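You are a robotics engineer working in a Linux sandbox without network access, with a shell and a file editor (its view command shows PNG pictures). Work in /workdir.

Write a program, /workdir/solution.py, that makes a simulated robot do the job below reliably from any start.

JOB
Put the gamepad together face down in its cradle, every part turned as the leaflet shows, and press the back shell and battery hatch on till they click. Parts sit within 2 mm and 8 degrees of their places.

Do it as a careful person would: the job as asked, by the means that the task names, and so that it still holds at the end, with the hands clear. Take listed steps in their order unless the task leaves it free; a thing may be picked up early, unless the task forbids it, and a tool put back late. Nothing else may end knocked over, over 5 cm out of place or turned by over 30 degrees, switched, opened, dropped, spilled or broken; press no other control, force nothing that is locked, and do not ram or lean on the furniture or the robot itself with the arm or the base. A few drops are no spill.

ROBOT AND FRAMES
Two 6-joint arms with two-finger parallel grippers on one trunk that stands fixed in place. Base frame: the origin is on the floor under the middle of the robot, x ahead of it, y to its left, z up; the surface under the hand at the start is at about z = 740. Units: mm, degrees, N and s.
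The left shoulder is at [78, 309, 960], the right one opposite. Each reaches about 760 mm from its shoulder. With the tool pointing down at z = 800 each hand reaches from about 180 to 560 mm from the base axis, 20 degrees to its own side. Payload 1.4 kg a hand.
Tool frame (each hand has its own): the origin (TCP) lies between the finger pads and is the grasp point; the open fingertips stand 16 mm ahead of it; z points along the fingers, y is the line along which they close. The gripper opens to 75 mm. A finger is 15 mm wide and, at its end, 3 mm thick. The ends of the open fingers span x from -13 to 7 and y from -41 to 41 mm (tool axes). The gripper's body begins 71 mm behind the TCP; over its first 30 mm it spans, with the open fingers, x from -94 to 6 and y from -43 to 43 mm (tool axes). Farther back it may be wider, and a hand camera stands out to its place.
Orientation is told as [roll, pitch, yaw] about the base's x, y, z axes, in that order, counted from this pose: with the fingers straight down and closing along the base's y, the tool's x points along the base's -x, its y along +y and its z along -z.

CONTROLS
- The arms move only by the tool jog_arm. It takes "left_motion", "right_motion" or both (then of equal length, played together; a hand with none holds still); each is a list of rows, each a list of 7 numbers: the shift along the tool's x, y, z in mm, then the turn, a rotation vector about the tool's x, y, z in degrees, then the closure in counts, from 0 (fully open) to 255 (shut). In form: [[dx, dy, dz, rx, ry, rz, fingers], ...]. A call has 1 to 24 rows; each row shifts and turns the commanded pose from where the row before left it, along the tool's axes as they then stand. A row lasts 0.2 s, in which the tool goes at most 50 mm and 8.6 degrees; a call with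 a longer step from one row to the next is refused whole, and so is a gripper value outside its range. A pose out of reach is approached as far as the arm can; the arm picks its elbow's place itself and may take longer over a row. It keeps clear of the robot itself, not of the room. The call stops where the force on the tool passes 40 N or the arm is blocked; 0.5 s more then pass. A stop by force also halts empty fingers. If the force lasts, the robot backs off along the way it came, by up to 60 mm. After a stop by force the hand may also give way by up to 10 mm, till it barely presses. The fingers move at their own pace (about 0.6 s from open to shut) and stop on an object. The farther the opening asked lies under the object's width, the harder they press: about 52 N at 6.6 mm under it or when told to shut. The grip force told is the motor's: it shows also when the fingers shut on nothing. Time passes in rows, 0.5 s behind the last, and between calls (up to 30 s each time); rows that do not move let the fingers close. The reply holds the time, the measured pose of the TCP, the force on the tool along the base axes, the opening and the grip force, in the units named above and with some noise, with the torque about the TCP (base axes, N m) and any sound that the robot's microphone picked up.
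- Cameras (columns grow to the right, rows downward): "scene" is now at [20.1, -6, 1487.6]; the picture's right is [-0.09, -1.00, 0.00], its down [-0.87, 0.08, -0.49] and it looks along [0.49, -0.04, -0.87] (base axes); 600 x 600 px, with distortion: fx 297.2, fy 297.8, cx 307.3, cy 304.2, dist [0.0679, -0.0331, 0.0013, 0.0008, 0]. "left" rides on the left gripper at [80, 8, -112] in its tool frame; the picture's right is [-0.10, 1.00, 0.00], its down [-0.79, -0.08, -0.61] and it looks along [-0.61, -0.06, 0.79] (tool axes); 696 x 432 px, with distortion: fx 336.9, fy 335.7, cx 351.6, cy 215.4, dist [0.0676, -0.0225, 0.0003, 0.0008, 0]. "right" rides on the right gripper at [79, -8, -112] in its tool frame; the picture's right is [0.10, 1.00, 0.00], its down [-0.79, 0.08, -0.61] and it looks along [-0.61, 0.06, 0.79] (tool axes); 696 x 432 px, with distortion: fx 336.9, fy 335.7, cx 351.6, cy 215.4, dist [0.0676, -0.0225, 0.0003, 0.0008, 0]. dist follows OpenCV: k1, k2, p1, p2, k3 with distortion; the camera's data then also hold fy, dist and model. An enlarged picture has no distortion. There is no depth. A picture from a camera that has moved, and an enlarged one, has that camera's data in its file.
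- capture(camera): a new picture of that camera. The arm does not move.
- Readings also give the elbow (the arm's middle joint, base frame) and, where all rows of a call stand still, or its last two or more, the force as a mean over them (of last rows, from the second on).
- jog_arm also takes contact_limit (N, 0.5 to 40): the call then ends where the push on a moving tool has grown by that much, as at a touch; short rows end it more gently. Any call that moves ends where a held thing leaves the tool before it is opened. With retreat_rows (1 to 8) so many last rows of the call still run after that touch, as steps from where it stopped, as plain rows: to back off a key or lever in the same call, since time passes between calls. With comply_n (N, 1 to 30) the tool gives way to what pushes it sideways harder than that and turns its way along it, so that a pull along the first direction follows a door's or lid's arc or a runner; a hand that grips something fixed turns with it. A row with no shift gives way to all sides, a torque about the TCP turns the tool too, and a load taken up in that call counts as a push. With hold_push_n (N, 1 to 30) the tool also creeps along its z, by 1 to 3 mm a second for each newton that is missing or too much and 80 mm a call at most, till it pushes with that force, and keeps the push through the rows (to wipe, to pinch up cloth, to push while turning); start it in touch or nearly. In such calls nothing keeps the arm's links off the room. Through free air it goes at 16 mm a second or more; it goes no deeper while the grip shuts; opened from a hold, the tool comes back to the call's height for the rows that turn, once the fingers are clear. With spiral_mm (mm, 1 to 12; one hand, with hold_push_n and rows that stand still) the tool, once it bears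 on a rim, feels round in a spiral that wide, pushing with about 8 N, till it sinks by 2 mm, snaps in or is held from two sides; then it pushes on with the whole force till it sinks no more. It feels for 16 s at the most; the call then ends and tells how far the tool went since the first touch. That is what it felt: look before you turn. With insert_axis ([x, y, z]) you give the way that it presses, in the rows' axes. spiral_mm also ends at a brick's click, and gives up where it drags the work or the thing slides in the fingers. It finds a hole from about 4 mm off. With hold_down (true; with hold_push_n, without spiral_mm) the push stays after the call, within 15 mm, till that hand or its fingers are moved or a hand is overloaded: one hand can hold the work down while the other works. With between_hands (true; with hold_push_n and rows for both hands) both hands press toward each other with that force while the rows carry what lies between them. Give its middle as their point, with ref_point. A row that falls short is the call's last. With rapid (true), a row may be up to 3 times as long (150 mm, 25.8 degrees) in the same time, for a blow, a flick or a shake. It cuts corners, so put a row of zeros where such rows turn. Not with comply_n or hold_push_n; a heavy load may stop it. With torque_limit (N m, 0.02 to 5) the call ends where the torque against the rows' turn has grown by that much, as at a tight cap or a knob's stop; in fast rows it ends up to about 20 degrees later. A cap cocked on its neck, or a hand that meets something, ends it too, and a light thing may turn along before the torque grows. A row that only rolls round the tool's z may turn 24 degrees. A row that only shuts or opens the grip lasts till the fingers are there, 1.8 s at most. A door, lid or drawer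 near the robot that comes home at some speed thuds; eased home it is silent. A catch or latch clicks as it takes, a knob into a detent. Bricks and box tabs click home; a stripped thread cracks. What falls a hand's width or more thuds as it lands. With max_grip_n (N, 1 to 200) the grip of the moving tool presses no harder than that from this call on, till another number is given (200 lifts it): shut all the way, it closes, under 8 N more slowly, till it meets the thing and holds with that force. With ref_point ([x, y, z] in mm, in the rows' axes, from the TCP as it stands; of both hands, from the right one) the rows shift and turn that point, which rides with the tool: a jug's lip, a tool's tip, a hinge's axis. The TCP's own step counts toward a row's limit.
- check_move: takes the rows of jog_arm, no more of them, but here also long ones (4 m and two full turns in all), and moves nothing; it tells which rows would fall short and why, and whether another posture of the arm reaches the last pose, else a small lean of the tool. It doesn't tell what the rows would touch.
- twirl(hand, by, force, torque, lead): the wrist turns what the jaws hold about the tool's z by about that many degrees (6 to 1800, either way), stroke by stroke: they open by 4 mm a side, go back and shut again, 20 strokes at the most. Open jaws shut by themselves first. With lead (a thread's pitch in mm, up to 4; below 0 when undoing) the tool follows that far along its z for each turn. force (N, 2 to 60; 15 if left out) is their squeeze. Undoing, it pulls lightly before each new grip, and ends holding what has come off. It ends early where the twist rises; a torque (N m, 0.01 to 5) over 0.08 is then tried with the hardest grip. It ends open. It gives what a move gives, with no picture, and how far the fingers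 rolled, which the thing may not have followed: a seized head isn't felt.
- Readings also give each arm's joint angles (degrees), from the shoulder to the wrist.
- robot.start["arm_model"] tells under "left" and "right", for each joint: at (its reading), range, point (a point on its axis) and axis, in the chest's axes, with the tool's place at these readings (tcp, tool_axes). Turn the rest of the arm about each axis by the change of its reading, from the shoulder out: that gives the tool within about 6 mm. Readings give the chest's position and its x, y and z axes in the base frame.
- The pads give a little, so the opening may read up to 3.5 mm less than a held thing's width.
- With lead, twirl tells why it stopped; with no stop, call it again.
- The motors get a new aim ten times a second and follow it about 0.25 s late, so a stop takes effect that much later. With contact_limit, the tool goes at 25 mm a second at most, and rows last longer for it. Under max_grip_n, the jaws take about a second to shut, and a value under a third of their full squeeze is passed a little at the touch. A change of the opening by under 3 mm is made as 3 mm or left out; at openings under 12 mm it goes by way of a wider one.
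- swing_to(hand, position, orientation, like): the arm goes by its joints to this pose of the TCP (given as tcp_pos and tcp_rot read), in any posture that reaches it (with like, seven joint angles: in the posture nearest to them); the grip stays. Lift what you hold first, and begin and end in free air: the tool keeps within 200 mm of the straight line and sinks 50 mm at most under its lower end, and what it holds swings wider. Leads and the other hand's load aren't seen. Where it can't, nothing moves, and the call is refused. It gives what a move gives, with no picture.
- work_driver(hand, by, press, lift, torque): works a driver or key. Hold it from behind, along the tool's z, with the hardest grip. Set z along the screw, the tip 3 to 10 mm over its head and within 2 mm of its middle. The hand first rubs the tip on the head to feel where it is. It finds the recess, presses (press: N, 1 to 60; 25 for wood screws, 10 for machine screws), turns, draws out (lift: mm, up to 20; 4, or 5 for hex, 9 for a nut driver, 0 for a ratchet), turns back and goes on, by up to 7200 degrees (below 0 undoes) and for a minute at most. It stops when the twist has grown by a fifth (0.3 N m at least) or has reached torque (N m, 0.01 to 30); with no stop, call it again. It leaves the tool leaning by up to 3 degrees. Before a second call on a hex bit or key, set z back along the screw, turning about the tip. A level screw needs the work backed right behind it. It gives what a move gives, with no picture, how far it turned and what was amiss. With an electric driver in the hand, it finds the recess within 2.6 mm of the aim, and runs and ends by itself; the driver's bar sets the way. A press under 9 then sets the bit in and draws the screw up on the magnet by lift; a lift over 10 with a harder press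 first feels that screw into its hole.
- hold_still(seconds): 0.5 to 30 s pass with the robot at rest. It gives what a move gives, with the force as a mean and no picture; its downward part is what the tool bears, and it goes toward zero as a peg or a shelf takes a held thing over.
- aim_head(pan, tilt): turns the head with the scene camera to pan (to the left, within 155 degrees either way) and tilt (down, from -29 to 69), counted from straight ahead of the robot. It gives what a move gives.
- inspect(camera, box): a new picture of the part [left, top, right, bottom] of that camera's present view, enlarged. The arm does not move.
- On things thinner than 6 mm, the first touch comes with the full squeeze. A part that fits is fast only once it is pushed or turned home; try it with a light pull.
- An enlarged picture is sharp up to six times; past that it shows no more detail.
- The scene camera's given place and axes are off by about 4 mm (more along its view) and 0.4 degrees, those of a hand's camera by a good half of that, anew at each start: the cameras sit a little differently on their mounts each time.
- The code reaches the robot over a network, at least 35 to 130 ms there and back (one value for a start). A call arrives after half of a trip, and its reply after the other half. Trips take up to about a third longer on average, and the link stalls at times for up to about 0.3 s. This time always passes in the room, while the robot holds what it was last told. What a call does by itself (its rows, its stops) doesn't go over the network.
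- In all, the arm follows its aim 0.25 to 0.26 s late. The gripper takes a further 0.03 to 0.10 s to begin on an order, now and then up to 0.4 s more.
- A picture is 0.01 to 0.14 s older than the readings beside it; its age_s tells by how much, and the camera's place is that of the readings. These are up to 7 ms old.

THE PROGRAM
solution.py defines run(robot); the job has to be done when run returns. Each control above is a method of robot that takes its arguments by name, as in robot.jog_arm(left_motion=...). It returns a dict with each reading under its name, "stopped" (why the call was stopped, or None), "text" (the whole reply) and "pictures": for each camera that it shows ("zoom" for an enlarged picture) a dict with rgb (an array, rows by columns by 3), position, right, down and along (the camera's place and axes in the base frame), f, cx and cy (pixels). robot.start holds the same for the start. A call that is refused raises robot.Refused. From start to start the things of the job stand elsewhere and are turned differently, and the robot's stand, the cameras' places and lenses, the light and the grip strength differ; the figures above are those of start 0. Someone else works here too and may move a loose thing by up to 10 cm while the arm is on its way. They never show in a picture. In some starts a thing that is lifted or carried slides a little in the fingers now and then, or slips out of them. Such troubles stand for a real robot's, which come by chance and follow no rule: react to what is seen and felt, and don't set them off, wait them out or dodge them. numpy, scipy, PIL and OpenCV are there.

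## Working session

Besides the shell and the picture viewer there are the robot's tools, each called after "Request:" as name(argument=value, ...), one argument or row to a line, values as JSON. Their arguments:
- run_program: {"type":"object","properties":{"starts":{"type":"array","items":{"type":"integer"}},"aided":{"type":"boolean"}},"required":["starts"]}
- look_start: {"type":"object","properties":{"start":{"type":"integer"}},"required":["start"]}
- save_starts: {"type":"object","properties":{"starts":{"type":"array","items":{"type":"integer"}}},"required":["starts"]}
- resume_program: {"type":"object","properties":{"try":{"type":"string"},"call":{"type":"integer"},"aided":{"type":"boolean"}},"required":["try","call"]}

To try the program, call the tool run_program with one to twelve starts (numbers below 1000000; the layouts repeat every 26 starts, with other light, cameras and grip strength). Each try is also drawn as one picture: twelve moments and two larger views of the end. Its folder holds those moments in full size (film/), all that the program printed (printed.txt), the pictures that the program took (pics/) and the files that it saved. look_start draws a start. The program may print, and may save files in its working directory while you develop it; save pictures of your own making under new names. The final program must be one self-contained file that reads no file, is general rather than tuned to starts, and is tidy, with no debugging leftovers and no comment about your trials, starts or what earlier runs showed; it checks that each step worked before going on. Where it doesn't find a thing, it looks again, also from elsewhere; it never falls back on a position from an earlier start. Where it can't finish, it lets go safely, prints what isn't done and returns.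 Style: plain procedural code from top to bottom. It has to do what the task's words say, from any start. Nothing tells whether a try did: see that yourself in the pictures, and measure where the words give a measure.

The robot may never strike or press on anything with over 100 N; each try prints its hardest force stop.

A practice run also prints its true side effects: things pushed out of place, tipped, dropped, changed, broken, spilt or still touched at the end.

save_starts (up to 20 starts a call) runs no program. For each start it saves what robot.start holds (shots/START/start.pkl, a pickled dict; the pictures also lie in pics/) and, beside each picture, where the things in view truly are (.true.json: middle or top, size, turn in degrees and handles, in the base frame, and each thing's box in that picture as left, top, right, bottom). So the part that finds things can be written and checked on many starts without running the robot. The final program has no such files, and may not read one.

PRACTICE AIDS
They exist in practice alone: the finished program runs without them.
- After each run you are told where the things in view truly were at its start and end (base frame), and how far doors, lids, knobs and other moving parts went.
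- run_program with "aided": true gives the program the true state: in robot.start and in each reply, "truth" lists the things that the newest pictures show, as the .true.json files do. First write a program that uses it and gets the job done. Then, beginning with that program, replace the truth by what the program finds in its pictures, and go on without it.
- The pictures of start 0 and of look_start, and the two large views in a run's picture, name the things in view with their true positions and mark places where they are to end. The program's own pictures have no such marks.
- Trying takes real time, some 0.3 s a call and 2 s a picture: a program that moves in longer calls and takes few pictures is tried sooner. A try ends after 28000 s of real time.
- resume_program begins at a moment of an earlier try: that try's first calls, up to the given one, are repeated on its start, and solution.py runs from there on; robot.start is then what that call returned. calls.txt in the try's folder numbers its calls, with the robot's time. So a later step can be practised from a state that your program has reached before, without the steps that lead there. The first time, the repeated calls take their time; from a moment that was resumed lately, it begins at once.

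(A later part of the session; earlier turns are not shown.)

```bash
cd /workdir; cat src/f_vision.py src/g_station.py src/h_map.py
```

```text
# ---------------------------------------------------------------- pictures and fitting

def project(view, points):
    local = (np.atleast_2d(points) - view['pose'][:3, 3]) @ view['pose'][:3, :3]
    return local[:, :2] / np.maximum(local[:, 2:], 1) * view['f'] + view['centre']


def rays(view, pixels):
    x = (np.atleast_2d(pixels) - view['centre']) / view['f']
    return np.c_[x, np.ones(len(x))] @ view['pose'][:3, :3].T


def on_level(view, pixels, z):
    d = rays(view, pixels)
    return view['pose'][:3, 3] + d * (z - view['pose'][2, 3]) / d[:, 2:]


def snap(robot, camera, points, margin=0):
    """An enlarged picture that holds these points with a margin in mm round them."""
    lens = robot.start['pictures'][camera]
    pose = tool_pose(camera) @ mount(camera) if camera in SIDE else STATION['head']
    local = carry(inv(pose), np.atleast_2d(points))
    x = local[:, :2] / np.maximum(local[:, 2:], 20)
    pixels = x * (1 + lens['dist'][0] * np.minimum((x ** 2).sum(1), 1))[:, None] * lens['f'] + [lens['cx'], lens['cy']]
    size = np.array(lens['rgb'].shape[1::-1])
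    span = np.ptp(pixels, axis=0) + 2 * margin * lens['f'] / max(local[:, 2].mean(), 20)
    span = size * np.clip((span / size).max(), 1 / 6, 0.8)
    corner = np.clip((pixels.min(0) + pixels.max(0) - span) / 2, 0, size - span)
    picture = robot.inspect(camera=camera, box=[int(v) for v in np.r_[corner, corner + span]])['pictures']['zoom']
    view = dict(camera=camera, pose=told_camera(picture), f=picture['f'], size=size, blockers=[],
                centre=np.array([picture['cx'], picture['cy']]), rgb=np.asarray(picture['rgb']))
    if camera in SIDE:
        arm = ARMS[camera]
        track(camera, view['pose'] @ inv(arm['mount']))
        view.update(q=arm['q'], lash=arm['lash'], pose=tool_pose(camera) @ mount(camera), opening=arm['opening'],
                    blockers=[(gripper(arm['opening']), tool_pose(camera))])
    return view


def smooth(view):
    if 'smooth' not in view:
        view['smooth'] = cv2.GaussianBlur(np.float32(view['rgb']), (0, 0), 0.9)
    return view['smooth']


def sample(image, pixels):
    pixels = np.float32(pixels).reshape(len(pixels), -1, 2)
    return cv2.remap(image, pixels, None, cv2.INTER_LINEAR, borderMode=cv2.BORDER_REPLICATE)


def in_sight(model, T, view, points, others):
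    """Which points of a model show in the picture."""
    pixels = project(view, carry(T, points))
    seen = ((pixels > 3) & (pixels < view['size'] - 4)).all(1)
    eye = view['pose'][:3, 3]
    for body, pose, shrink in [(model, T, 0.12)] + [(body, pose, -0.5) for body, pose in view['blockers'] + list(others)]:
        toward, aside = T[:3, 3] - eye, pose[:3, 3] - eye
        if seen.any() and norm(np.cross(toward / norm(toward), aside)) < 1.3 * (model['radius'] + body['radius']):
            back = inv(pose)
            seen[seen] = ~hidden(body, carry(back @ T, points[seen]), carry(back, eye), shrink)
    return seen


def edge_points(model, T, view, others=(), gap=6, most=500):
    """Points along the model's visible edges, and the edges' directions, in the model's frame."""
    eye, edges = carry(inv(T), view['pose'][:3, 3]), model['edges']
    sight = eye - edges[:, :3]
    first, second = (sight * edges[:, 6:9]).sum(1) > 0, (sight * edges[:, 9:12]).sum(1) > 0
    edges = edges[(first != second) | (first & (edges[:, 12] > 0.7 * (view['f'] > 5 * norm(eye))))]
    a, b = project(view, carry(T, edges[:, :3])), project(view, carry(T, edges[:, 3:6]))
    inside = (np.maximum(a, b) > 0).all(1) & (np.minimum(a, b) < view['size']).all(1)
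    edges, lengths = edges[inside], np.minimum(norm(a - b)[inside], 2000)
    ends = np.cumsum(lengths)
    gap = max(gap, lengths.sum() / most / 2)
    marks = np.arange(gap / 2, lengths.sum(), gap)
    k = np.searchsorted(ends, marks)
    edges, along = edges[k], edges[k, 3:6] - edges[k, :3]
    points = edges[:, 3:6] - along * ((ends[k] - marks) / lengths[k])[:, None]
    seen = in_sight(model, T, view, points, others)
    for i in np.nonzero(seen & (edges[:, 13] > 0))[0]:
        mouth = points[i] + (eye - points[i]) * edges[i, 13] / (eye[2] - points[i, 2])
        seen[i] = any(cv2.pointPolygonTest(hole, (mouth[0], mouth[1]), True) > 0.3 for hole in model['holes'])
    return points[seen], (along / norm(along)[:, None])[seen]


def edge_normals(view, points, directions):
    pixels = project(view, points)
    along = project(view, points + 0.1 * directions) - pixels
    return pixels, along[:, ::-1] * [1, -1] / (norm(along)[:, None] + 1e-9)


def find_edges(view, pixels, normals, reach):
    """Where the picture has edges across each point's normal, and how clear they are (0 to 1)."""
    steps = np.arange(-reach - 1, reach + 2)[None, :, None] * normals[:, None]
    profile = sum(sample(smooth(view), (pixels + k * normals[:, ::-1] * [1, -1])[:, None] + steps) for k in (-2, 0, 2)) / 3
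    slope = norm(profile[:, 2:] - profile[:, :-2]) / 2
    a, b, c = slope[:, :-2], slope[:, 1:-1], slope[:, 2:]
    peak = (b > a) & (b >= c)
    contrast = np.maximum(b - 0.4 * np.median(slope) - 0.2, 0) / (profile[:, 2:-2].mean(2) + 25)
    places = np.arange(1 - reach, reach) + peak * 0.5 * (a - c) / np.minimum(a - 2 * b + c, -1e-6)
    return places, peak * contrast / (contrast + 0.035)


def belief(*spreads, axes=np.eye(3)):
    """Information matrix from the standard deviations along three axes and of the turns about them."""
    root = np.kron(np.eye(2), axes) / spreads
    return root @ root.T


def fit(model, T, views, prior, others=(), reaches=(10, 5, 2.5), expected=None, gap=6):
    """Refine a pose on the pictures' edges. Gives the pose, the share of the model's edges that the
    pictures bear out, and the information matrix."""
    expected = T if expected is None else expected
    for reach in reaches:
        found = []
        for view in views:
            points, directions = edge_points(model, T, view, others, gap)
            if len(points) > 5:
                pixels, normals = edge_normals(view, carry(T, points), directions @ T[:3, :3].T)
                found.append((view, points, pixels, normals, *find_edges(view, pixels, normals, int(reach) + 3)))
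        if not found:
            return expected, 0, prior
        for spread in np.maximum(reach / np.array([2, 2.5, 3.2, 4]), 0.8):
            information, pull, support = prior.copy(), -prior @ offset(T, expected), []
            for view, points, pixels, normals, places, clarity in found:
                world = carry(T, points)
                now, R = project(view, world), view['pose'][:3, :3]
                depth = (world - view['pose'][:3, 3]) @ R[:, 2]
                slope = np.c_[normals * view['f'], -((now - view['centre']) * normals).sum(1)] @ R.T / depth[:, None]
                J = np.c_[slope, np.radians(np.cross(world - T[:3, 3], slope))]
                misses = places - ((now - pixels) * normals).sum(1)[:, None]
                weights = clarity * np.exp(-0.5 * (misses / spread) ** 2)
                best = np.arange(len(points)), weights.argmax(1)
                weight = 0.5 * weights[best] / spread ** 2
                information += J.T @ (J * weight[:, None])
                pull += J.T @ (weight * misses[best])
                support.append((clarity * np.exp(-0.5 * (misses / 1.3) ** 2)).max(1))
            T = shifted(T, np.linalg.solve(information, pull))
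    return T, np.concatenate(support).mean(), information


def edge_map(view, scale):
    """Edge direction (as a doubled angle) and clarity for each pixel of a reduced picture."""
    if ('edges', scale) not in view:
        image = cv2.resize(np.log(smooth(view) + 25), None, fx=1 / scale, fy=1 / scale, interpolation=cv2.INTER_AREA)
        gx, gy = cv2.Sobel(image, -1, 1, 0) / 8, cv2.Sobel(image, -1, 0, 1) / 8
        xx, yy, xy = (gx * gx).sum(2), (gy * gy).sum(2), (gx * gy).sum(2)
        size = np.sqrt(xx + yy) + 1e-6
        view['edges', scale] = np.dstack([xx - yy, 2 * xy]) / (size * (size + 0.08))[..., None]
    return view['edges', scale]


def slide(model, T, view, reach, others=(), scale=2):
    """Shift a pose across the picture, by up to `reach` mm, to where its edges match best."""
    points, directions = edge_points(model, T, view, others, gap=2 * scale, most=120)
    if len(points) < 6:
        return T, 0
    eye = view['pose'][:3, 3]
    r = int(reach * view['f'] / norm(T[:3, 3] - eye) / scale) + 1
    field = cv2.copyMakeBorder(edge_map(view, scale), *[r + 2] * 4, cv2.BORDER_CONSTANT)
    pixels, normals = edge_normals(view, carry(T, points), directions @ T[:3, :3].T)
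    doubled = np.c_[normals[:, 0] ** 2 - normals[:, 1] ** 2, 2 * normals[:, 0] * normals[:, 1]].astype(np.float32)
    corners = np.round((pixels + 0.5) / scale - 0.5).astype(int) + 2
    votes = sum(field[v:v + 2 * r + 1, u:u + 2 * r + 1] @ d for (u, v), d in zip(corners, doubled)) / len(points)
    v, u = np.unravel_index(votes.argmax(), votes.shape)
    middle = pixels.mean(0)
    a, b = rays(view, [middle, middle + scale * np.array([u - r, v - r])])
    R = rotation(np.degrees(np.cross(a, b)) / norm(a) / norm(b))
    return frame(R, eye - R @ eye) @ T, votes[v, u]


# ---------------------------------------------------------------- work station and calibration

TABLE, MAT, PLATE = 740, 750, 760
STATION = {}
PARKED = {hand: inverse(hand, tool([250, 35 + 405 * side, 1000], 10 * side, 10)) for hand, side in SIDE.items()}


def swing(robot, hand, goal):
    """Go straight to joint angles, high over the table."""
    q = ARMS[hand]['q']
    follow(robot, hand, list(np.linspace(q, goal, int(abs(goal - q).max() / 6) + 4)[1:]))


def find_shell(robot):
    """The front shell is the largest pale thing on the green mat."""
    STATION['head'] = told_camera(robot.start['pictures']['scene'])
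    view = snap(robot, 'scene', level(rectangle(450, 0, 500, 1000), MAT))
    r, g, b = np.moveaxis(smooth(view), 2, 0)
    green = cv2.morphologyEx(np.uint8((g > 1.15 * r + 2) & (b > r) & (b < 1.1 * g)), cv2.MORPH_OPEN, np.ones((3, 3)))
    outline = max(cv2.findContours(green, cv2.RETR_EXTERNAL, cv2.CHAIN_APPROX_SIMPLE)[0], key=cv2.contourArea)
    mat = cv2.fillPoly(np.zeros_like(green), [cv2.convexHull(outline)], 1) > 0
    pale = mat & (r > 0.85 * g) & (g > 1.1 * np.median(g[mat]))
    _, _, stats, centres = cv2.connectedComponentsWithStats(np.uint8(pale))
    middle = on_level(view, centres[1 + stats[1:, cv2.CC_STAT_AREA].argmax()], PLATE)[0]
    overview, view = view, snap(robot, 'scene', middle, 125)
    tries = [slide(SHELL, at(*middle, yaw) @ at(x=14), view, 20) for yaw in range(-20, 21, 4)]
    T = max(tries, key=lambda t: t[1])[0]
    T = at(*on_level(view, project(view, T[:3, 3]), PLATE)[0], rotvec(T[:3, :3])[2])
    prior = belief(5, 5, 0.01, 0.01, 0.01, 3)
    T, _, _ = fit(SHELL_HOLES, T, [view], prior, reaches=(6, 3))
    T, support, _ = fit(SHELL, T, [view], prior, reaches=(2.5, 2))
    STATION['cradle'] = STATION['shell'] = T
    balance(overview)
    map_station()
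    return support


def viewpoint(point, yaw, pitch, range_, rise=20):
    """The tool pose from which the hand's camera sees a point `rise` degrees over its axis."""
    T = tool([0, 0, 0], yaw, pitch)
    angle = np.radians(37.6 - rise)
    T[:3, 3] = point - carry(T, [80 - range_ * np.sin(angle), 0, range_ * np.cos(angle) - 112])
    return T


def locate_shell(view, guess, doubt):
    """The empty shell's pose in a picture, from a guess that may be `doubt` mm off."""
    prior = belief(doubt, doubt, doubt, *[doubt / 3] * 3)
    sight = guess[:3, 3] - view['pose'][:3, 3]
    turns = np.arange(-6, 7, 3) if doubt > 6 else [0]
    starts = [slide(SHELL, shifted(guess, np.r_[0, 0, 0, turn * sight / norm(sight)]), view, 3 * doubt) for turn in turns]
    best = guess, 0, prior
    for T, _ in sorted(starts, key=lambda s: -s[1])[:2]:
        T, _, _ = fit(SHELL_HOLES, T, [view], prior, reaches=(10, 6, 3))
        best = max(best, fit(SHELL, T, [view], prior, reaches=(4, 2.5)), key=lambda f: f[1])
    return best


def solve_correction(hand, sightings):
    """The arm's correction that best explains where its camera saw the shell."""
    arm = ARMS[hand]

    def misfit(correction):
        camera = shifted(arm['mount'], correction[MOUNT])
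        errors = [weight @ offset(corrected(hand, q, lash, correction) @ camera @ seen, STATION['cradle'])
                  for q, lash, seen, weight in sightings]
        return np.r_[np.ravel(errors), (correction - arm['usual']) / arm['spread']]

    result = least_squares(misfit, arm['correction'], loss='soft_l1', f_scale=2, x_scale=arm['spread'], max_nfev=20)
    arm['correction'] = result.x
    return result.fun[:6 * len(sightings)].reshape(-1, 6)


def measure_mount(robot, hand):
    """Learn how the camera sits on the hand from a picture of the fingers."""
    arm = ARMS[hand]
    set_fingers(robot, hand, 45, rows=3)
    view = snap(robot, hand, carry(tool_pose(hand), [0, 0, 0]), 22)
    set_fingers(robot, hand, 75)
    view.update(pose=arm['mount'], blockers=[])
    model, prior = gripper(view['opening']), belief(2.5, 2.5, 2.5, 0.2, 0.2, 0.2)
    T, _ = slide(model, np.eye(4), view, 8)
    T, support, _ = fit(model, at(*T[:3, 3]), [view], prior, reaches=(14, 8, 4, 2.5), expected=np.eye(4))
    note('mount', hand, view=view, support=support, T=T)
    if support > 0.35:
        arm['usual'][MOUNT] = offset(inv(T) @ arm['mount'], arm['mount'])
        arm['spread'][MOUNT] = 0.3, 0.15, 0.3, 0.1, 0.1, 0.1
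        arm['correction'][MOUNT] = arm['usual'][MOUNT]


def sighting(view, T, information):
    spread = inv(information) + inv(belief(0.4, 0.4, 0.4, 0.1, 0.1, 0.1))
    return view['q'], view['lash'], inv(view['pose']) @ T, np.linalg.cholesky(inv(spread)).T


def calibrate(robot, hand):
    """Look at the shell from several sides to learn how the arm's readings are off."""
    arm, views, sightings = ARMS[hand], [], []
    arm['usual'], arm['spread'] = USUAL_CORRECTION.copy(), CORRECTION_SPREAD.copy()
    middle = carry(STATION['cradle'], [-15, 0, 0])
    bearing = np.degrees(np.arctan2(middle[1] - 300 * SIDE[hand], middle[0] - 60))
    for yaw, pitch, roll, range_ in ((0, 10, 0, 260), (45, 0, 0, 240), (80, 15, 0, 220), (30, 25, -20, 230),
                                     (0, 35, 0, 250), (-30, 25, 20, 230), (-80, 15, 0, 220), (-45, 0, 0, 240),
                                     (0, 20, 0, 220)):
        for ease in np.linspace(0, 1, 11):
            T = viewpoint(middle, bearing + yaw * (1 - ease), pitch + (30 - pitch) * ease, range_, 15)
            pivot = at(*middle, bearing + yaw * (1 - ease))
            T = pivot @ frame(spin(0, roll)) @ inv(pivot) @ T
            if leeway(joints_for(hand, T)) > 6:
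                break
        else:
            continue
        swing(robot, hand, exact_joints(hand, T))
        if arm['spread'][MOUNT][0] > 1:
            measure_mount(robot, hand)
        view = snap(robot, hand, carry(STATION['cradle'], level(OUTLINE, 5)), 25 if len(sightings) < 2 else 5)
        T, support, information = locate_shell(view, STATION['cradle'], (12, 7, 4)[min(len(sightings), 2)])
        note('calibration', hand, view=view, items=[(SHELL, T)], support=support, off=offset(T, STATION['cradle']))
        views.append(view)
        if support > 0.4:
            sightings.append(sighting(view, T, information))
            solve_correction(hand, sightings)
    sightings = []
    for view in views:
        T = corrected(hand, view['q'], view['lash'], arm['correction'])
        view.update(pose=T @ mount(hand), blockers=[(gripper(view['opening']), T)])
        T, support, information = locate_shell(view, STATION['cradle'], 2)
        note('again', hand, view=view, support=support, off=offset(T, STATION['cradle']))
        if support > 0.45:
            sightings.append(sighting(view, T, information))
    if len(sightings) < 5:
        raise Failure('the shell was not seen well enough to calibrate the arm')
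    errors = solve_correction(hand, sightings)
    note('calibrated', hand, correction=arm['correction'], rms=errors.std(0))
    balance(views[0])


# ---------------------------------------------------------------- height map of everything in the way

MAP_X, MAP_Y = np.arange(0, 1000), np.arange(-750, 750)
LOOSE, PLACED, MISTAKEN = [], [], []
CRADLE = shape([prism(OUTLINE, -3, 12)])
TRUNK = shape([prism(rectangle(100, 0, 130, 900), 880, 902)])


def mat_fixtures():
    """The mat with what is built onto it, in the cradle's frame: solid pieces, and the holes in them."""
    pieces = [prism(rectangle(33, 0, 299, 700), -20, -10), prism(rectangle(-38.5, 160, 110, 70, 5), -20, -1.5)]
    pieces += [prism(rectangle(x, 240, 19, 26, 4), -20, -1.5) for x in (-28.5, -73.5)]
    pieces += [prism(rectangle(x + i, -150 + j, 3, 7), -20, -6.5)
               for x in (-23.5, 18.5) for i in (-7, 7) for j in (-17, 17)]
    pieces += [prism(circle(x, y, 5, 12), -20, 7)
               for x, y in ((-20, 87.6), (-20, -87.6), (-78, 62), (-78, -62), (-39, 0), (37, 0))]
    plinths = ((76.5, 155, -12, 28, 28), (76.5, 225, 8, 28, 28), (141.5, 195, -8, 18, 30), (126.5, -35, 4, 36, 112))
    pieces += [solid(carry(at(x, y, -11.5, yaw), block((0, 0, 0), (a, b, 17)))) for x, y, yaw, a, b in plinths]
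    holes = [circle(x, y, 5.5, 12) for x, y in ((-78.5, 140), (-78.5, 180), (-38.5, 140), (-38.5, 180), (1.5, 180))]
    return pieces, holes + [rectangle(x, 240, 5.5, 12.5) for x in (-28.5, -73.5)]


FIXTURES = shape(mat_fixtures()[0] + [prism(rectangle(0, 0, 62, 150), -8, -0.7)])


def stamp(heights, pieces, T):
    """Raise a map to the top of convex pieces."""
    for piece in pieces:
        corners, planes = carry(T, piece['points'])[:, :2] - [MAP_X[0], MAP_Y[0]], piece['planes'] @ inv(T)
        rows, columns = (slice(max(int(a) - 1, 0), max(int(b) + 2, 0)) for a, b in zip(corners.min(0), corners.max(0)))
        planes = np.float32(planes - [0, 0, 0, 0.4] * norm(planes[:, :2])[:, None])
        x, y = np.float32(MAP_X[rows, None, None]), np.float32(MAP_Y[columns, None])
        rising = planes[:, 2] > 1e-4
        z = -(x * planes[:, 0] + y * planes[:, 1] + planes[:, 3]) / np.where(rising, planes[:, 2], np.minimum(planes[:, 2], -1e-4))
        top, bottom = z[..., rising].min(-1), z[..., ~rising].max(-1)
        heights[rows, columns] = np.maximum(heights[rows, columns], np.where(top >= bottom, top, 0))


def fill(heights, outline, T, z):
    corners = carry(T, level(outline, 0))[:, 1::-1] - [MAP_Y[0], MAP_X[0]]
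    cv2.fillPoly(heights, [np.int32(corners.round())], float(z))


def height_at(heights, points):
    rows = np.clip(points[..., 0] - (MAP_X[0] - 0.5), 0, len(MAP_X) - 1).astype(np.int32)
    columns = np.clip(points[..., 1] - (MAP_Y[0] - 0.5), 0, len(MAP_Y) - 1).astype(np.int32)
    return heights[rows, columns]


def map_station():
    """The map of what does not move: 'floor' is what a part can lie on, 'fixed' adds the rest."""
    cradle, (pieces, holes) = STATION['cradle'], mat_fixtures()
    floor = np.full((len(MAP_X), len(MAP_Y)), TABLE, np.float32)
    stamp(floor, pieces, cradle)
    for hole in holes:
        fill(floor, hole, cradle, MAT)
    fill(floor, OUTLINE, cradle, PLATE)
    fixed = floor.copy()
    stamp(fixed, SHELL['solids'], cradle)
    cables, cloth, wall = rectangle(290, 520, 400, 315), rectangle(380, -480, 270, 200), rectangle(0, -800, 2000, 400)
    for outline, z in ((cables, 756), (cloth, 810), (wall, 1500)):
        fill(fixed, outline, cradle, z)
    fixed[MAP_X < 170] = 920
    STATION.update(floor=floor, fixed=fixed)


def widened(heights, radius):
    return cv2.dilate(heights, cv2.getStructuringElement(cv2.MORPH_ELLIPSE if radius < 5 else cv2.MORPH_RECT,
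                                                         (2 * radius + 1,) * 2))


def obstacle_map(target=None, present=True):
    """All obstacles, with or without a target. The leaflet leans back behind the mat and the target."""
    heights, others = STATION['fixed'].copy(), np.zeros_like(STATION['fixed'])
    for part in PLACED:
        stamp(heights, part['kind']['model']['solids'], STATION['shell'] @ part['pose'])
    for part in LOOSE:
        if present or part is not target:
            stamp(heights if part is target else others, part['kind']['model']['solids'], part['pose'])
    foot = STATION['cradle'][0, 3] + 238
    if target:
        foot = max(foot, carry(target['pose'], target['kind']['skin'])[:, 0].max() + 8)
    leaflet = np.float32(np.minimum(TABLE + 3 * (MAP_X - foot), 1030))
    return np.maximum(np.maximum(heights, widened(others, 1)), leaflet[:, None])


def lift_needed(heights, tools, points, opening=0):
    """How far each tool pose has to rise for these points of it to be over the map."""
    tools, opening = np.float32(tools).reshape(-1, 4, 4), np.float32(opening).reshape(-1, 1)
    axes = np.concatenate([tools[:, :3, :3], tools[:, :3, 1:2] * opening[..., None] / 2], 2)[..., :points.shape[1]]
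    lifts = []
    for k in range(0, len(tools), 1000):
        world = np.float32(points) @ axes[k:k + 1000].transpose(0, 2, 1) + tools[k:k + 1000, None, :3, 3]
        lifts.append((height_at(heights, world) - world[..., 2]).max(1))
    return np.concatenate(lifts) if lifts else np.zeros(0)
```

```bash
cd /workdir; cat src/i_find.py src/j_plan.py src/k_move.py
```

```text
# ---------------------------------------------------------------- finding parts

def balance(view):
    """Learn a camera's colour cast from the mat."""
    grid = np.mgrid[-105:170:5, -330:330:5].reshape(2, -1).T
    pixels = project(view, carry(STATION['cradle'], level(grid, MAT - PLATE)))
    colours = sample(smooth(view), pixels[((pixels > 0) & (pixels < view['size'])).all(1)])[:, 0]
    colours = colours[colours[:, 1] > 1.15 * colours[:, 0]]
    lit = colours[colours[:, 1] >= np.percentile(colours[:, 1], 40)]
    STATION['gain', view['camera']] = np.float32(COLOURS['mat'] / np.median(lit, axis=0))


def likeness(camera, colours, wanted):
    """How well colours in a picture agree with a wanted one (0 to 1), allowing for shade and gloss."""
    wanted = np.log(np.float32(wanted) + 12)
    difference = np.log(colours * STATION['gain', camera] + 12) - wanted
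    shade, vividness = difference.mean(-1, keepdims=True), norm(wanted - wanted.mean(-1, keepdims=True))
    hue = norm(difference - shade) / (0.09 + 0.25 * vividness)
    return np.exp(-0.5 * (hue ** 2 + (shade[..., 0] / 0.55) ** 2))


def colour_match(kind, T, view, others=()):
    """How well the picture has a part's colours where the part would show them."""
    sight = carry(inv(T), view['pose'][:3, 3]) - kind['skin']
    facing = (kind['normals'] * sight).sum(1) / norm(sight)
    weights = np.maximum(facing - 0.25, 0) * (0.3 + np.maximum(kind['normals'] @ T[2, :3], 0)) * kind['tints'].any(1)
    seen = np.nonzero(weights)[0]
    seen = seen[in_sight(kind['model'], T, view, kind['skin'][seen], others)]
    if len(seen) < 3:
        return 0
    colours = sample(smooth(view), project(view, carry(T, kind['skin'][seen])))[:, 0]
    return np.average(likeness(view['camera'], colours, kind['tints'][seen]), weights=weights[seen])


def reduced(view, factor):
    if ('reduced', factor) not in view:
        rgb = cv2.resize(view['rgb'], None, fx=1 / factor, fy=1 / factor, interpolation=cv2.INTER_AREA)
        view['reduced', factor] = dict(camera=view['camera'], rgb=rgb, f=view['f'] / factor, size=np.array(rgb.shape[1::-1]),
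                                       centre=(view['centre'] + 0.5) / factor - 0.5)
    view['reduced', factor].update(pose=view['pose'], blockers=view['blockers'])
    return view['reduced', factor]


def reduction(model, scale):
    """How far a picture can be reduced for a rough search."""
    return max(1, round(scale * (model['radius'] / 10) ** 0.6 / 2.4))


def pixels_per_mm(view, point):
    return view['f'] / ((point - view['pose'][:3, 3]) @ view['pose'][:3, 2])


def lying(kind, R, view, point):
    """The pose, on the line of sight to a point, at which a part turned by R lies on the ground."""
    pixel, skin = project(view, point), kind['skin'] @ R.T
    point = on_level(view, pixel, MAT - skin[:, 2].min())[0]
    for _ in range(2):
        point = on_level(view, pixel, (height_at(STATION['floor'], skin + point) - skin[:, 2]).max())[0]
    return frame(R, point)


def ranked(pairs):
    return sorted(pairs, key=lambda pair: -pair[0])


def usualness(kind, T):
    """Most parts lie the right way up, and few of the others lean."""
    upright = (T[2, :3] @ kind['symmetries'][:, :3, 2].T).max()
    resting = (T[2, :3] @ kind['symmetries'][:, :3, :3] @ kind['lies'][:, 2].T).max()
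    return 1 if upright > 0.985 else 0.9 if resting > 0.985 else 0.82


def judge(kind, T, view, prior, others=(), reaches=(4, 2.5)):
    """Fit a part in one picture and score the result by its edges and colours."""
    T, support, _ = fit(kind['model'], T, [view], prior, others, reaches, gap=3)
    return support * (0.25 + 0.75 * np.sqrt(colour_match(kind, T, view, others))), T


def recognise(kind, view, poses, reach, doubt, others=()):
    """Try poses up to `reach` mm from where a part is thought to be, and lean the best ones. Gives a
    score and a pose."""
    model, scale = kind['model'], pixels_per_mm(view, poses[0][:3, 3])
    factor = reduction(model, scale)
    small, tilt_doubt = reduced(view, factor), min(scale / 2, 6)
    prior = belief(doubt, doubt, doubt, tilt_doubt, tilt_doubt, 20)

    def judged(results, view, *reaches):
        results = [judge(kind, T, view, prior, others, *reaches) for _, T in results]
        return ranked((score * usualness(kind, T), T) for score, T in results)

    def best_of(poses, reach, count):
        rests = {}
        for start in poses:
            T, votes = slide(model, start, small, reach, others, 1 + (scale / factor > 1.7))
            sight = T[:3, 3] - view['pose'][:3, 3]
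            T = at(*sight * (start[2, 3] - T[2, 3]) / min(sight[2], -0.3 * norm(sight))) @ T
            rests.setdefault(tuple(T[2, :3].round()), []).append((votes * usualness(kind, T), T))
        slid = [(votes * (0.3 + colour_match(kind, T, small, others)), T)
                for rest in rests.values() for votes, T in ranked(rest)[:3]]
        return judged(ranked(slid)[:count], small)

    results = best_of(poses, reach, 6)
    if results[0][0] > 0.2:
        leans = np.vstack([level(circle(0, 0, 14, 6), 0), level(circle(0, 0, 28, 6), 0), [(0, 0, 6), (0, 0, -6)]])
        results += best_of([shifted(T, np.r_[0, 0, 0, lean]) for _, T in results[:2] for lean in leans], 3, 3)
    return judged(ranked(results)[:3], view, (2 * factor + 1, factor + 2, 2.5)[factor == 1:])[0]


def silhouettes(view, bodies):
    mask = np.zeros(view['rgb'].shape[:2], np.uint8)
    for model, T in bodies:
        for piece in model['solids']:
            corners = np.int32(project(view, carry(T, piece['points'])).clip(-3000, 3000))
            cv2.fillConvexPoly(mask, cv2.convexHull(corners), 1)
    return mask


def candidates(kind, views, known):
    """Places where the head camera sees a new patch of a part's colour and size, the likeliest first."""
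    found, radius = [], min(kind['model']['radius'], 40)
    for view in views:
        small = reduced(view, 2)
        scale, new = small['f'] / 850, 1 - widened(silhouettes(small, known), 2)
        like = likeness('scene', smooth(small), COLOURS[kind['colour']]) * new
        inner, outer = (cv2.GaussianBlur(like, (0, 0), k * radius * scale) for k in (0.35, 1.1))
        edges = edge_map(small, 1) * new[..., None]
        edges = cv2.GaussianBlur(np.dstack([edges, norm(edges)]), (0, 0), 0.6 * radius * scale)
        response = (inner - 0.5 * outer) * np.minimum((edges[..., 2] - norm(edges[..., :2])) * radius / 1.5, 1)
        peaks = (response == widened(response, int(radius * scale))) & (response > 0.01)
        found += zip(response[peaks], on_level(small, np.argwhere(peaks)[:, ::-1].reshape(-1, 2), MAT + 10))
    places = []
    for _, point in ranked(found):
        x, y, _ = carry(inv(STATION['cradle']), point)
        if -205 < x < 262 and -440 < y < 345 and all(norm(point - other) > radius for other in places):
            places.append(point)
    return places


def overlap(heights, kind, T):
    return np.mean(height_at(heights, carry(T, kind['skin'])) > 0)


def missing(name, parts):
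    """How many more parts of a kind are needed than there are in a list."""
    return sum(step == name for step, _ in STEPS[len(PLACED):]) - sum(part['name'] == name for part in parts)


def survey(robot, names):
    """Look the whole work place over with the head camera for the loose parts of these kinds."""
    for hand in SIDE:
        park(robot, hand)
    views = [snap(robot, 'scene', carry(STATION['cradle'], [x, y, 0])) for x in (-80, 140) for y in (240, 40, -160, -340)]
    LOOSE[:] = [part for part in LOOSE if part['name'] not in names]
    claimed, seen = STATION['fixed'] * (STATION['fixed'] > PLATE - 0.5), []
    for part in LOOSE:
        stamp(claimed, part['kind']['model']['solids'], part['pose'])
    known = [(part['kind']['model'], part['pose']) for part in LOOSE] + [(CRADLE, STATION['cradle']), (TRUNK, at())]
    known += [(gripper(75), tool_pose(hand)) for hand in SIDE]
    for name in [name for name in KINDS if name in names]:
        kind, radius = KINDS[name], KINDS[name]['model']['radius']
        sure = 0.56 if radius < 30 else 0.43
        mistaken = [place for other, place in MISTAKEN if other == name]
        for point in candidates(kind, views, known)[:8 + len(mistaken)]:
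            if missing(name, LOOSE + [part for part in seen if part['score'] > sure]) <= 0:
                break
            view = min(views, key=lambda v: abs(project(v, point) - v['size'] / 2).max())
            if radius > 50 or abs(project(view, point) - 300).max() + 1.2 * radius * pixels_per_mm(view, point) > 300:
                view = snap(robot, 'scene', point, 1.6 * radius)
            poses = [lying(kind, R, view, point) for R in kind['lies']]
            score, T = recognise(kind, view, poses, min(radius * 0.7, 14) + radius ** 2 / 130, 2)
            T = lying(kind, T[:3, :3], view, T[:3, 3])
            score *= 0.6 ** sum(norm(T[:3, 3] - place) < radius for place in mistaken)
            note('candidate', name, view=view, items=[(kind['model'], T)], score=score, T=T, colour=colour_match(kind, T, view))
            if not any(part['score'] > score and norm(T[:3, 3] - part['pose'][:3, 3]) < radius / 2 for part in seen):
                seen = [part for part in seen if part['name'] != name or norm(T[:3, 3] - part['pose'][:3, 3]) > radius / 2]
                seen.append(dict(name=name, kind=kind, pose=T, score=score))
        known += [(kind['model'], part['pose']) for part in seen if part['name'] == name and part['score'] > sure]
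    for part in sorted(seen, key=lambda p: -p['score']):
        if missing(part['name'], LOOSE) > 0 and part['score'] * (1 - overlap(claimed, part['kind'], part['pose'])) > 0.2:
            LOOSE.append(part)
            stamp(claimed, part['kind']['model']['solids'], part['pose'])
# ---------------------------------------------------------------- choosing grasps

HOVER, REGRASP = 30, 5
STAGING_AREAS = np.array([(390, 230), (370, 0), (390, -230)])


def clearance_maps(heights):
    return heights, widened(heights, 2), widened(heights, 6)


def gap_for(width, spare):
    return np.clip(width + spare, 13, 75)


def effort(hand, tools, openings, slack, drop, maps):
    """How unwelcome each tool pose is, and how far it must rise to clear its surroundings. It may rise by
    `slack` along the part, and by `drop` more if the part is let go that much early."""
    size, tools = tools.shape[:-2], tools.reshape(-1, 4, 4)
    openings, slack = (np.broadcast_to(values, size).ravel() for values in (openings, slack))
    costs, lifts = np.full(len(tools), np.inf), np.zeros(len(tools))
    k = np.nonzero(tools[:, 2, 2] < -0.55)[0]
    room = np.minimum(*(leeway(joints_for(hand, raised(tools[k], height))) for height in (0, HOVER + 4)))
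    k, room = k[room > 3], room[room > 3]
    lift = lift_needed(maps[2], tools[k], BODY_POINTS, openings[k]) + 3
    k, room, lift = (values[lift < slack[k] + drop + 2] for values in (k, room, lift))
    lift = np.maximum(lift_needed(maps[0], tools[k], TIP_POINTS, openings[k]) + 0.6, lift.clip(0))
    crowding = np.clip(lift_needed(maps[1], tools[k], TIP_POINTS, openings[k]) + 0.6 - lift, 0, 5)
    lean, slant = np.degrees(np.arccos(np.clip([-tools[k, 2, 2], tools[k, 2, :3] @ [0.53, 0, -0.848]], -1, 1)))
    excess = lift - slack[k] - drop
    costs[k] = ((lean / 35) ** 2 + (slant / 50) ** 2 + 5 * np.exp(-room / 10) + 0.25 * crowding + 0.12 * lift +
                0.2 * (lift - slack[k]).clip(0) + np.where(excess > 2, np.inf, 3 * excess.clip(0)))
    lifts[k] = np.minimum(lift, slack[k] + drop + 0.7)
    return costs.reshape(size), lifts.reshape(size)


def grasp_effort(hand, kind, poses, spare, drop, maps):
    """`effort` for each grasp of a part at a pose, or at each of several."""
    return effort(hand, poses[..., None, :, :] @ kind['grasps'], gap_for(kind['width'], spare), kind['slack'], drop, maps)


def seat_effort(hand, kind, seat, maps):
    """The effort of seating a part that is held with each grasp, turned whichever way is allowed."""
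    costs, lifts = grasp_effort(hand, kind, seat, 3.5, kind['drop'], maps)
    best = np.take_along_axis(kind['twins'], costs[kind['twins']].argmin(0)[None], 0)[0]
    return costs[best], lifts[best]


def staging_poses(part, heights):
    """For each way a part can lie, free places on the mat near each arm, between them and near the part."""
    kind = part['kind']
    spots = carry(STATION['cradle'], level(np.mgrid[-104:175:10, -335:340:10].reshape(2, -1).T, MAT - PLATE))
    uneven = widened(np.uint8(abs(heights - MAT) > 0.5), 3 if kind['model']['radius'] > 30 else 15)
    spots, poses = spots[height_at(uneven, spots) == 0], []
    for R in kind['lies']:
        skin = kind['skin'] @ R.T
        free = spots[height_at(uneven, spots[:, None] + skin[::1 if kind['model']['radius'] > 30 else 8]).max(1) == 0]
        if len(free):
            nearest = {norm(free[:, :2] - area).argmin() for area in [*STAGING_AREAS, part['pose'][:2, 3]]}
            poses += [frame(R, free[k] - [0, 0, skin[:, 2].min()]) for k in nearest]
    if not poses:
        raise Failure('there is no free place on the mat')
    return np.array(poses)


def stopovers(part, seat):
    """Poses in which a part can be put down to be gripped anew, the effort from each of them to its seat,
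    and for each hand and grasp the least effort by way of them."""
    kind, maps = part['kind'], clearance_maps(obstacle_map(part, False))
    poses = staging_poses(part, maps[0])
    direct = {hand: seat_effort(hand, kind, seat, maps)[0] for hand in SIDE}
    takes, puts = {}, {}
    for hand in SIDE:
        costs = grasp_effort(hand, kind, poses, 6, 0, maps)[0]
        takes[hand] = functools.reduce(np.minimum, (costs[:, twin] for twin in kind['twins']))
        turns_ = takes[hand].reshape(len(poses), -1, 72)
        puts[hand] = np.min([np.roll(turns_, k, 2) + 0.4 * abs(k) for k in range(-2, 3)], 0).reshape(len(poses), -1)
    onward = direct
    for _ in range(3):
        rests = REGRASP + np.min([(takes[hand] + kind['cost'] + onward[hand]).min(1) for hand in SIDE], 0)
        detour = {hand: (puts[hand] + rests[:, None]).min(0) for hand in SIDE}
        onward = {hand: np.minimum(direct[hand], detour[hand]) for hand in SIDE}
    return poses, rests, detour


def plan(part, seat):
    """The best way to pick a part up: the hand, the tool's pose, the part's width there, and whether the
    part can then go straight to its seat."""
    kind, options = part['kind'], []
    here, there = clearance_maps(obstacle_map(part)), clearance_maps(obstacle_map(part, False))
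    tools, picks = part['pose'] @ kind['grasps'], {}
    for hand in SIDE:
        costs, lifts = grasp_effort(hand, kind, part['pose'], 6, 0, here)
        way = np.nan_to_num(abs(joints_for(hand, tools) - ARMS[hand]['q']).max(1))
        picks[hand] = costs + kind['cost'] + 0.8 * np.tanh(way / 40), lifts
        onward, higher = seat_effort(hand, kind, seat, there)
        options.append((picks[hand][0] + onward, np.maximum(lifts, np.minimum(higher, kind['slack'])), hand, True))
    if min(option[0].min() for option in options) > REGRASP + 5:
        detour = stopovers(part, seat)[2]
        options += [(picks[hand][0] + detour[hand], picks[hand][1], hand, False) for hand in SIDE]
    costs, lifts, hand, direct = min(options, key=lambda option: option[0].min())
    k = costs.argmin()
    if np.isinf(costs[k]):
        raise Failure(f'no grasp reaches the {part["name"]}')
    note('plan', part['name'], hand, direct, cost=costs[k], pick=picks[hand][0][k], lift=lifts[k], width=kind['width'][k], q=joints_for(hand, tools[k]), lean=np.degrees(np.arcsin(tools[k][2, :2])))
    return hand, raised(tools[k], lifts[k]), kind['width'][k], direct


def best_place(hand, poses, rests, tilts, drop):
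    """Of these poses for the held part, the easiest: its effort, the pose, and from how high to let go."""
    arm = ARMS[hand]
    part, held = arm['held'], arm['held']['in_hand']
    tipped = frame(rotation(np.outer(tilts, held[1, :3])))
    poses = poses[:, None, None] @ part['kind']['symmetries'][:, None] @ tipped
    costs, lifts = effort(hand, poses @ inv(held), gap_for(part['width'], 3.5), 0, drop, clearance_maps(obstacle_map()))
    costs += np.reshape(rests, (-1, 1, 1)) + 0.08 * np.abs(tilts)
    k = np.unravel_index(costs.argmin(), costs.shape)
    return costs[k], poses[k], lifts[k]


# ---------------------------------------------------------------- moving about

def clearance(hand, tools, heights):
    """How far the hand, with what it holds, would have to rise to be over the map."""
    arm, points = ARMS[hand], [BODY_POINTS, TIP_POINTS[::9]]
    if arm['held']:
        points.append(np.insert(carry(arm['held']['in_hand'], arm['held']['kind']['skin'][::3]), 3, 0, axis=1))
    return lift_needed(heights, tools, np.vstack(points), arm['opening'])


def overhead(hand, T, heights):
    """Joint angles from a pose straight up till it is over the map, as far as the arm reaches."""
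    lift = max(clearance(hand, T, heights)[0], 0)
    steps = [h for h in (6, *range(16, 200, 16)) if h < lift + 8] if lift else []
    poses = itertools.takewhile(lambda P: leeway(joints_for(hand, P)) > 1, (raised(T, h) for h in steps))
    return [exact_joints(hand, P) for P in poses]


def travel(robot, hand, goal, target=None):
    """Rise clear of everything, cross over and come straight down to a pose."""
    arm, heights = ARMS[hand], widened(obstacle_map(target), 20) + 10
    up = [arm['q']] + overhead(hand, tool_pose(hand), heights)
    down = overhead(hand, goal, heights)[::-1] + [exact_joints(hand, goal)]
    way = norm(offset(forward(hand, up[-1]), forward(hand, down[0]))[:3])
    share = np.linspace(0, 1, int(max(way / 30, abs(up[-1] - down[0]).max() / 5.2)) + 3)[1:-1, None]
    across, lifts = up[-1] + (down[0] - up[-1]) * share ** 2 * (3 - 2 * share), np.zeros(len(share))
    for _ in range(35):
        poses = [corrected(hand, q, 0, arm['correction']) for q in across - np.outer(lifts, np.eye(6)[1])]
        low = clearance(hand, poses, heights) > 3
        if not low.any():
            break
        lifts += low
    across[:, 1] -= np.minimum(np.maximum.accumulate(lifts), np.maximum.accumulate(lifts[::-1])[::-1])
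    follow(robot, hand, up[1:] + list(across) + down)


def park(robot, hand):
    """Take a hand up and out to its side, clear of the other hand and of the head camera's view."""
    if abs(PARKED[hand] - ARMS[hand]['q']).max() > 5:
        travel(robot, hand, corrected(hand, PARKED[hand], 0, ARMS[hand]['correction']))


def visit(robot, hand, goal, target=None):
    """Travel with the other hand out of the way."""
    park(robot, 'left' if hand == 'right' else 'right')
    travel(robot, hand, goal, target)


def rise(robot, hand, height):
    T = tool_pose(hand)
    while height > 0 and leeway(joints_for(hand, raised(T, height))) < 1:
        height -= 3
    glide(robot, hand, [raised(T, height / 6), raised(T, height)], 12, learn=False)


def settle(robot, hand, goal, local, weights, tolerance):
    """Inch toward a tool pose till a point on the tool is near enough to where it should be."""
    for _ in range(4):
        T = tool_pose(hand)
        change = np.r_[carry(goal, local) - carry(T, local), offset(goal, T)[3:]]
        note('  settle', change)
        if norm(change * weights) < tolerance or not inch(robot, hand, carry(T, local), change, weights):
            return
```

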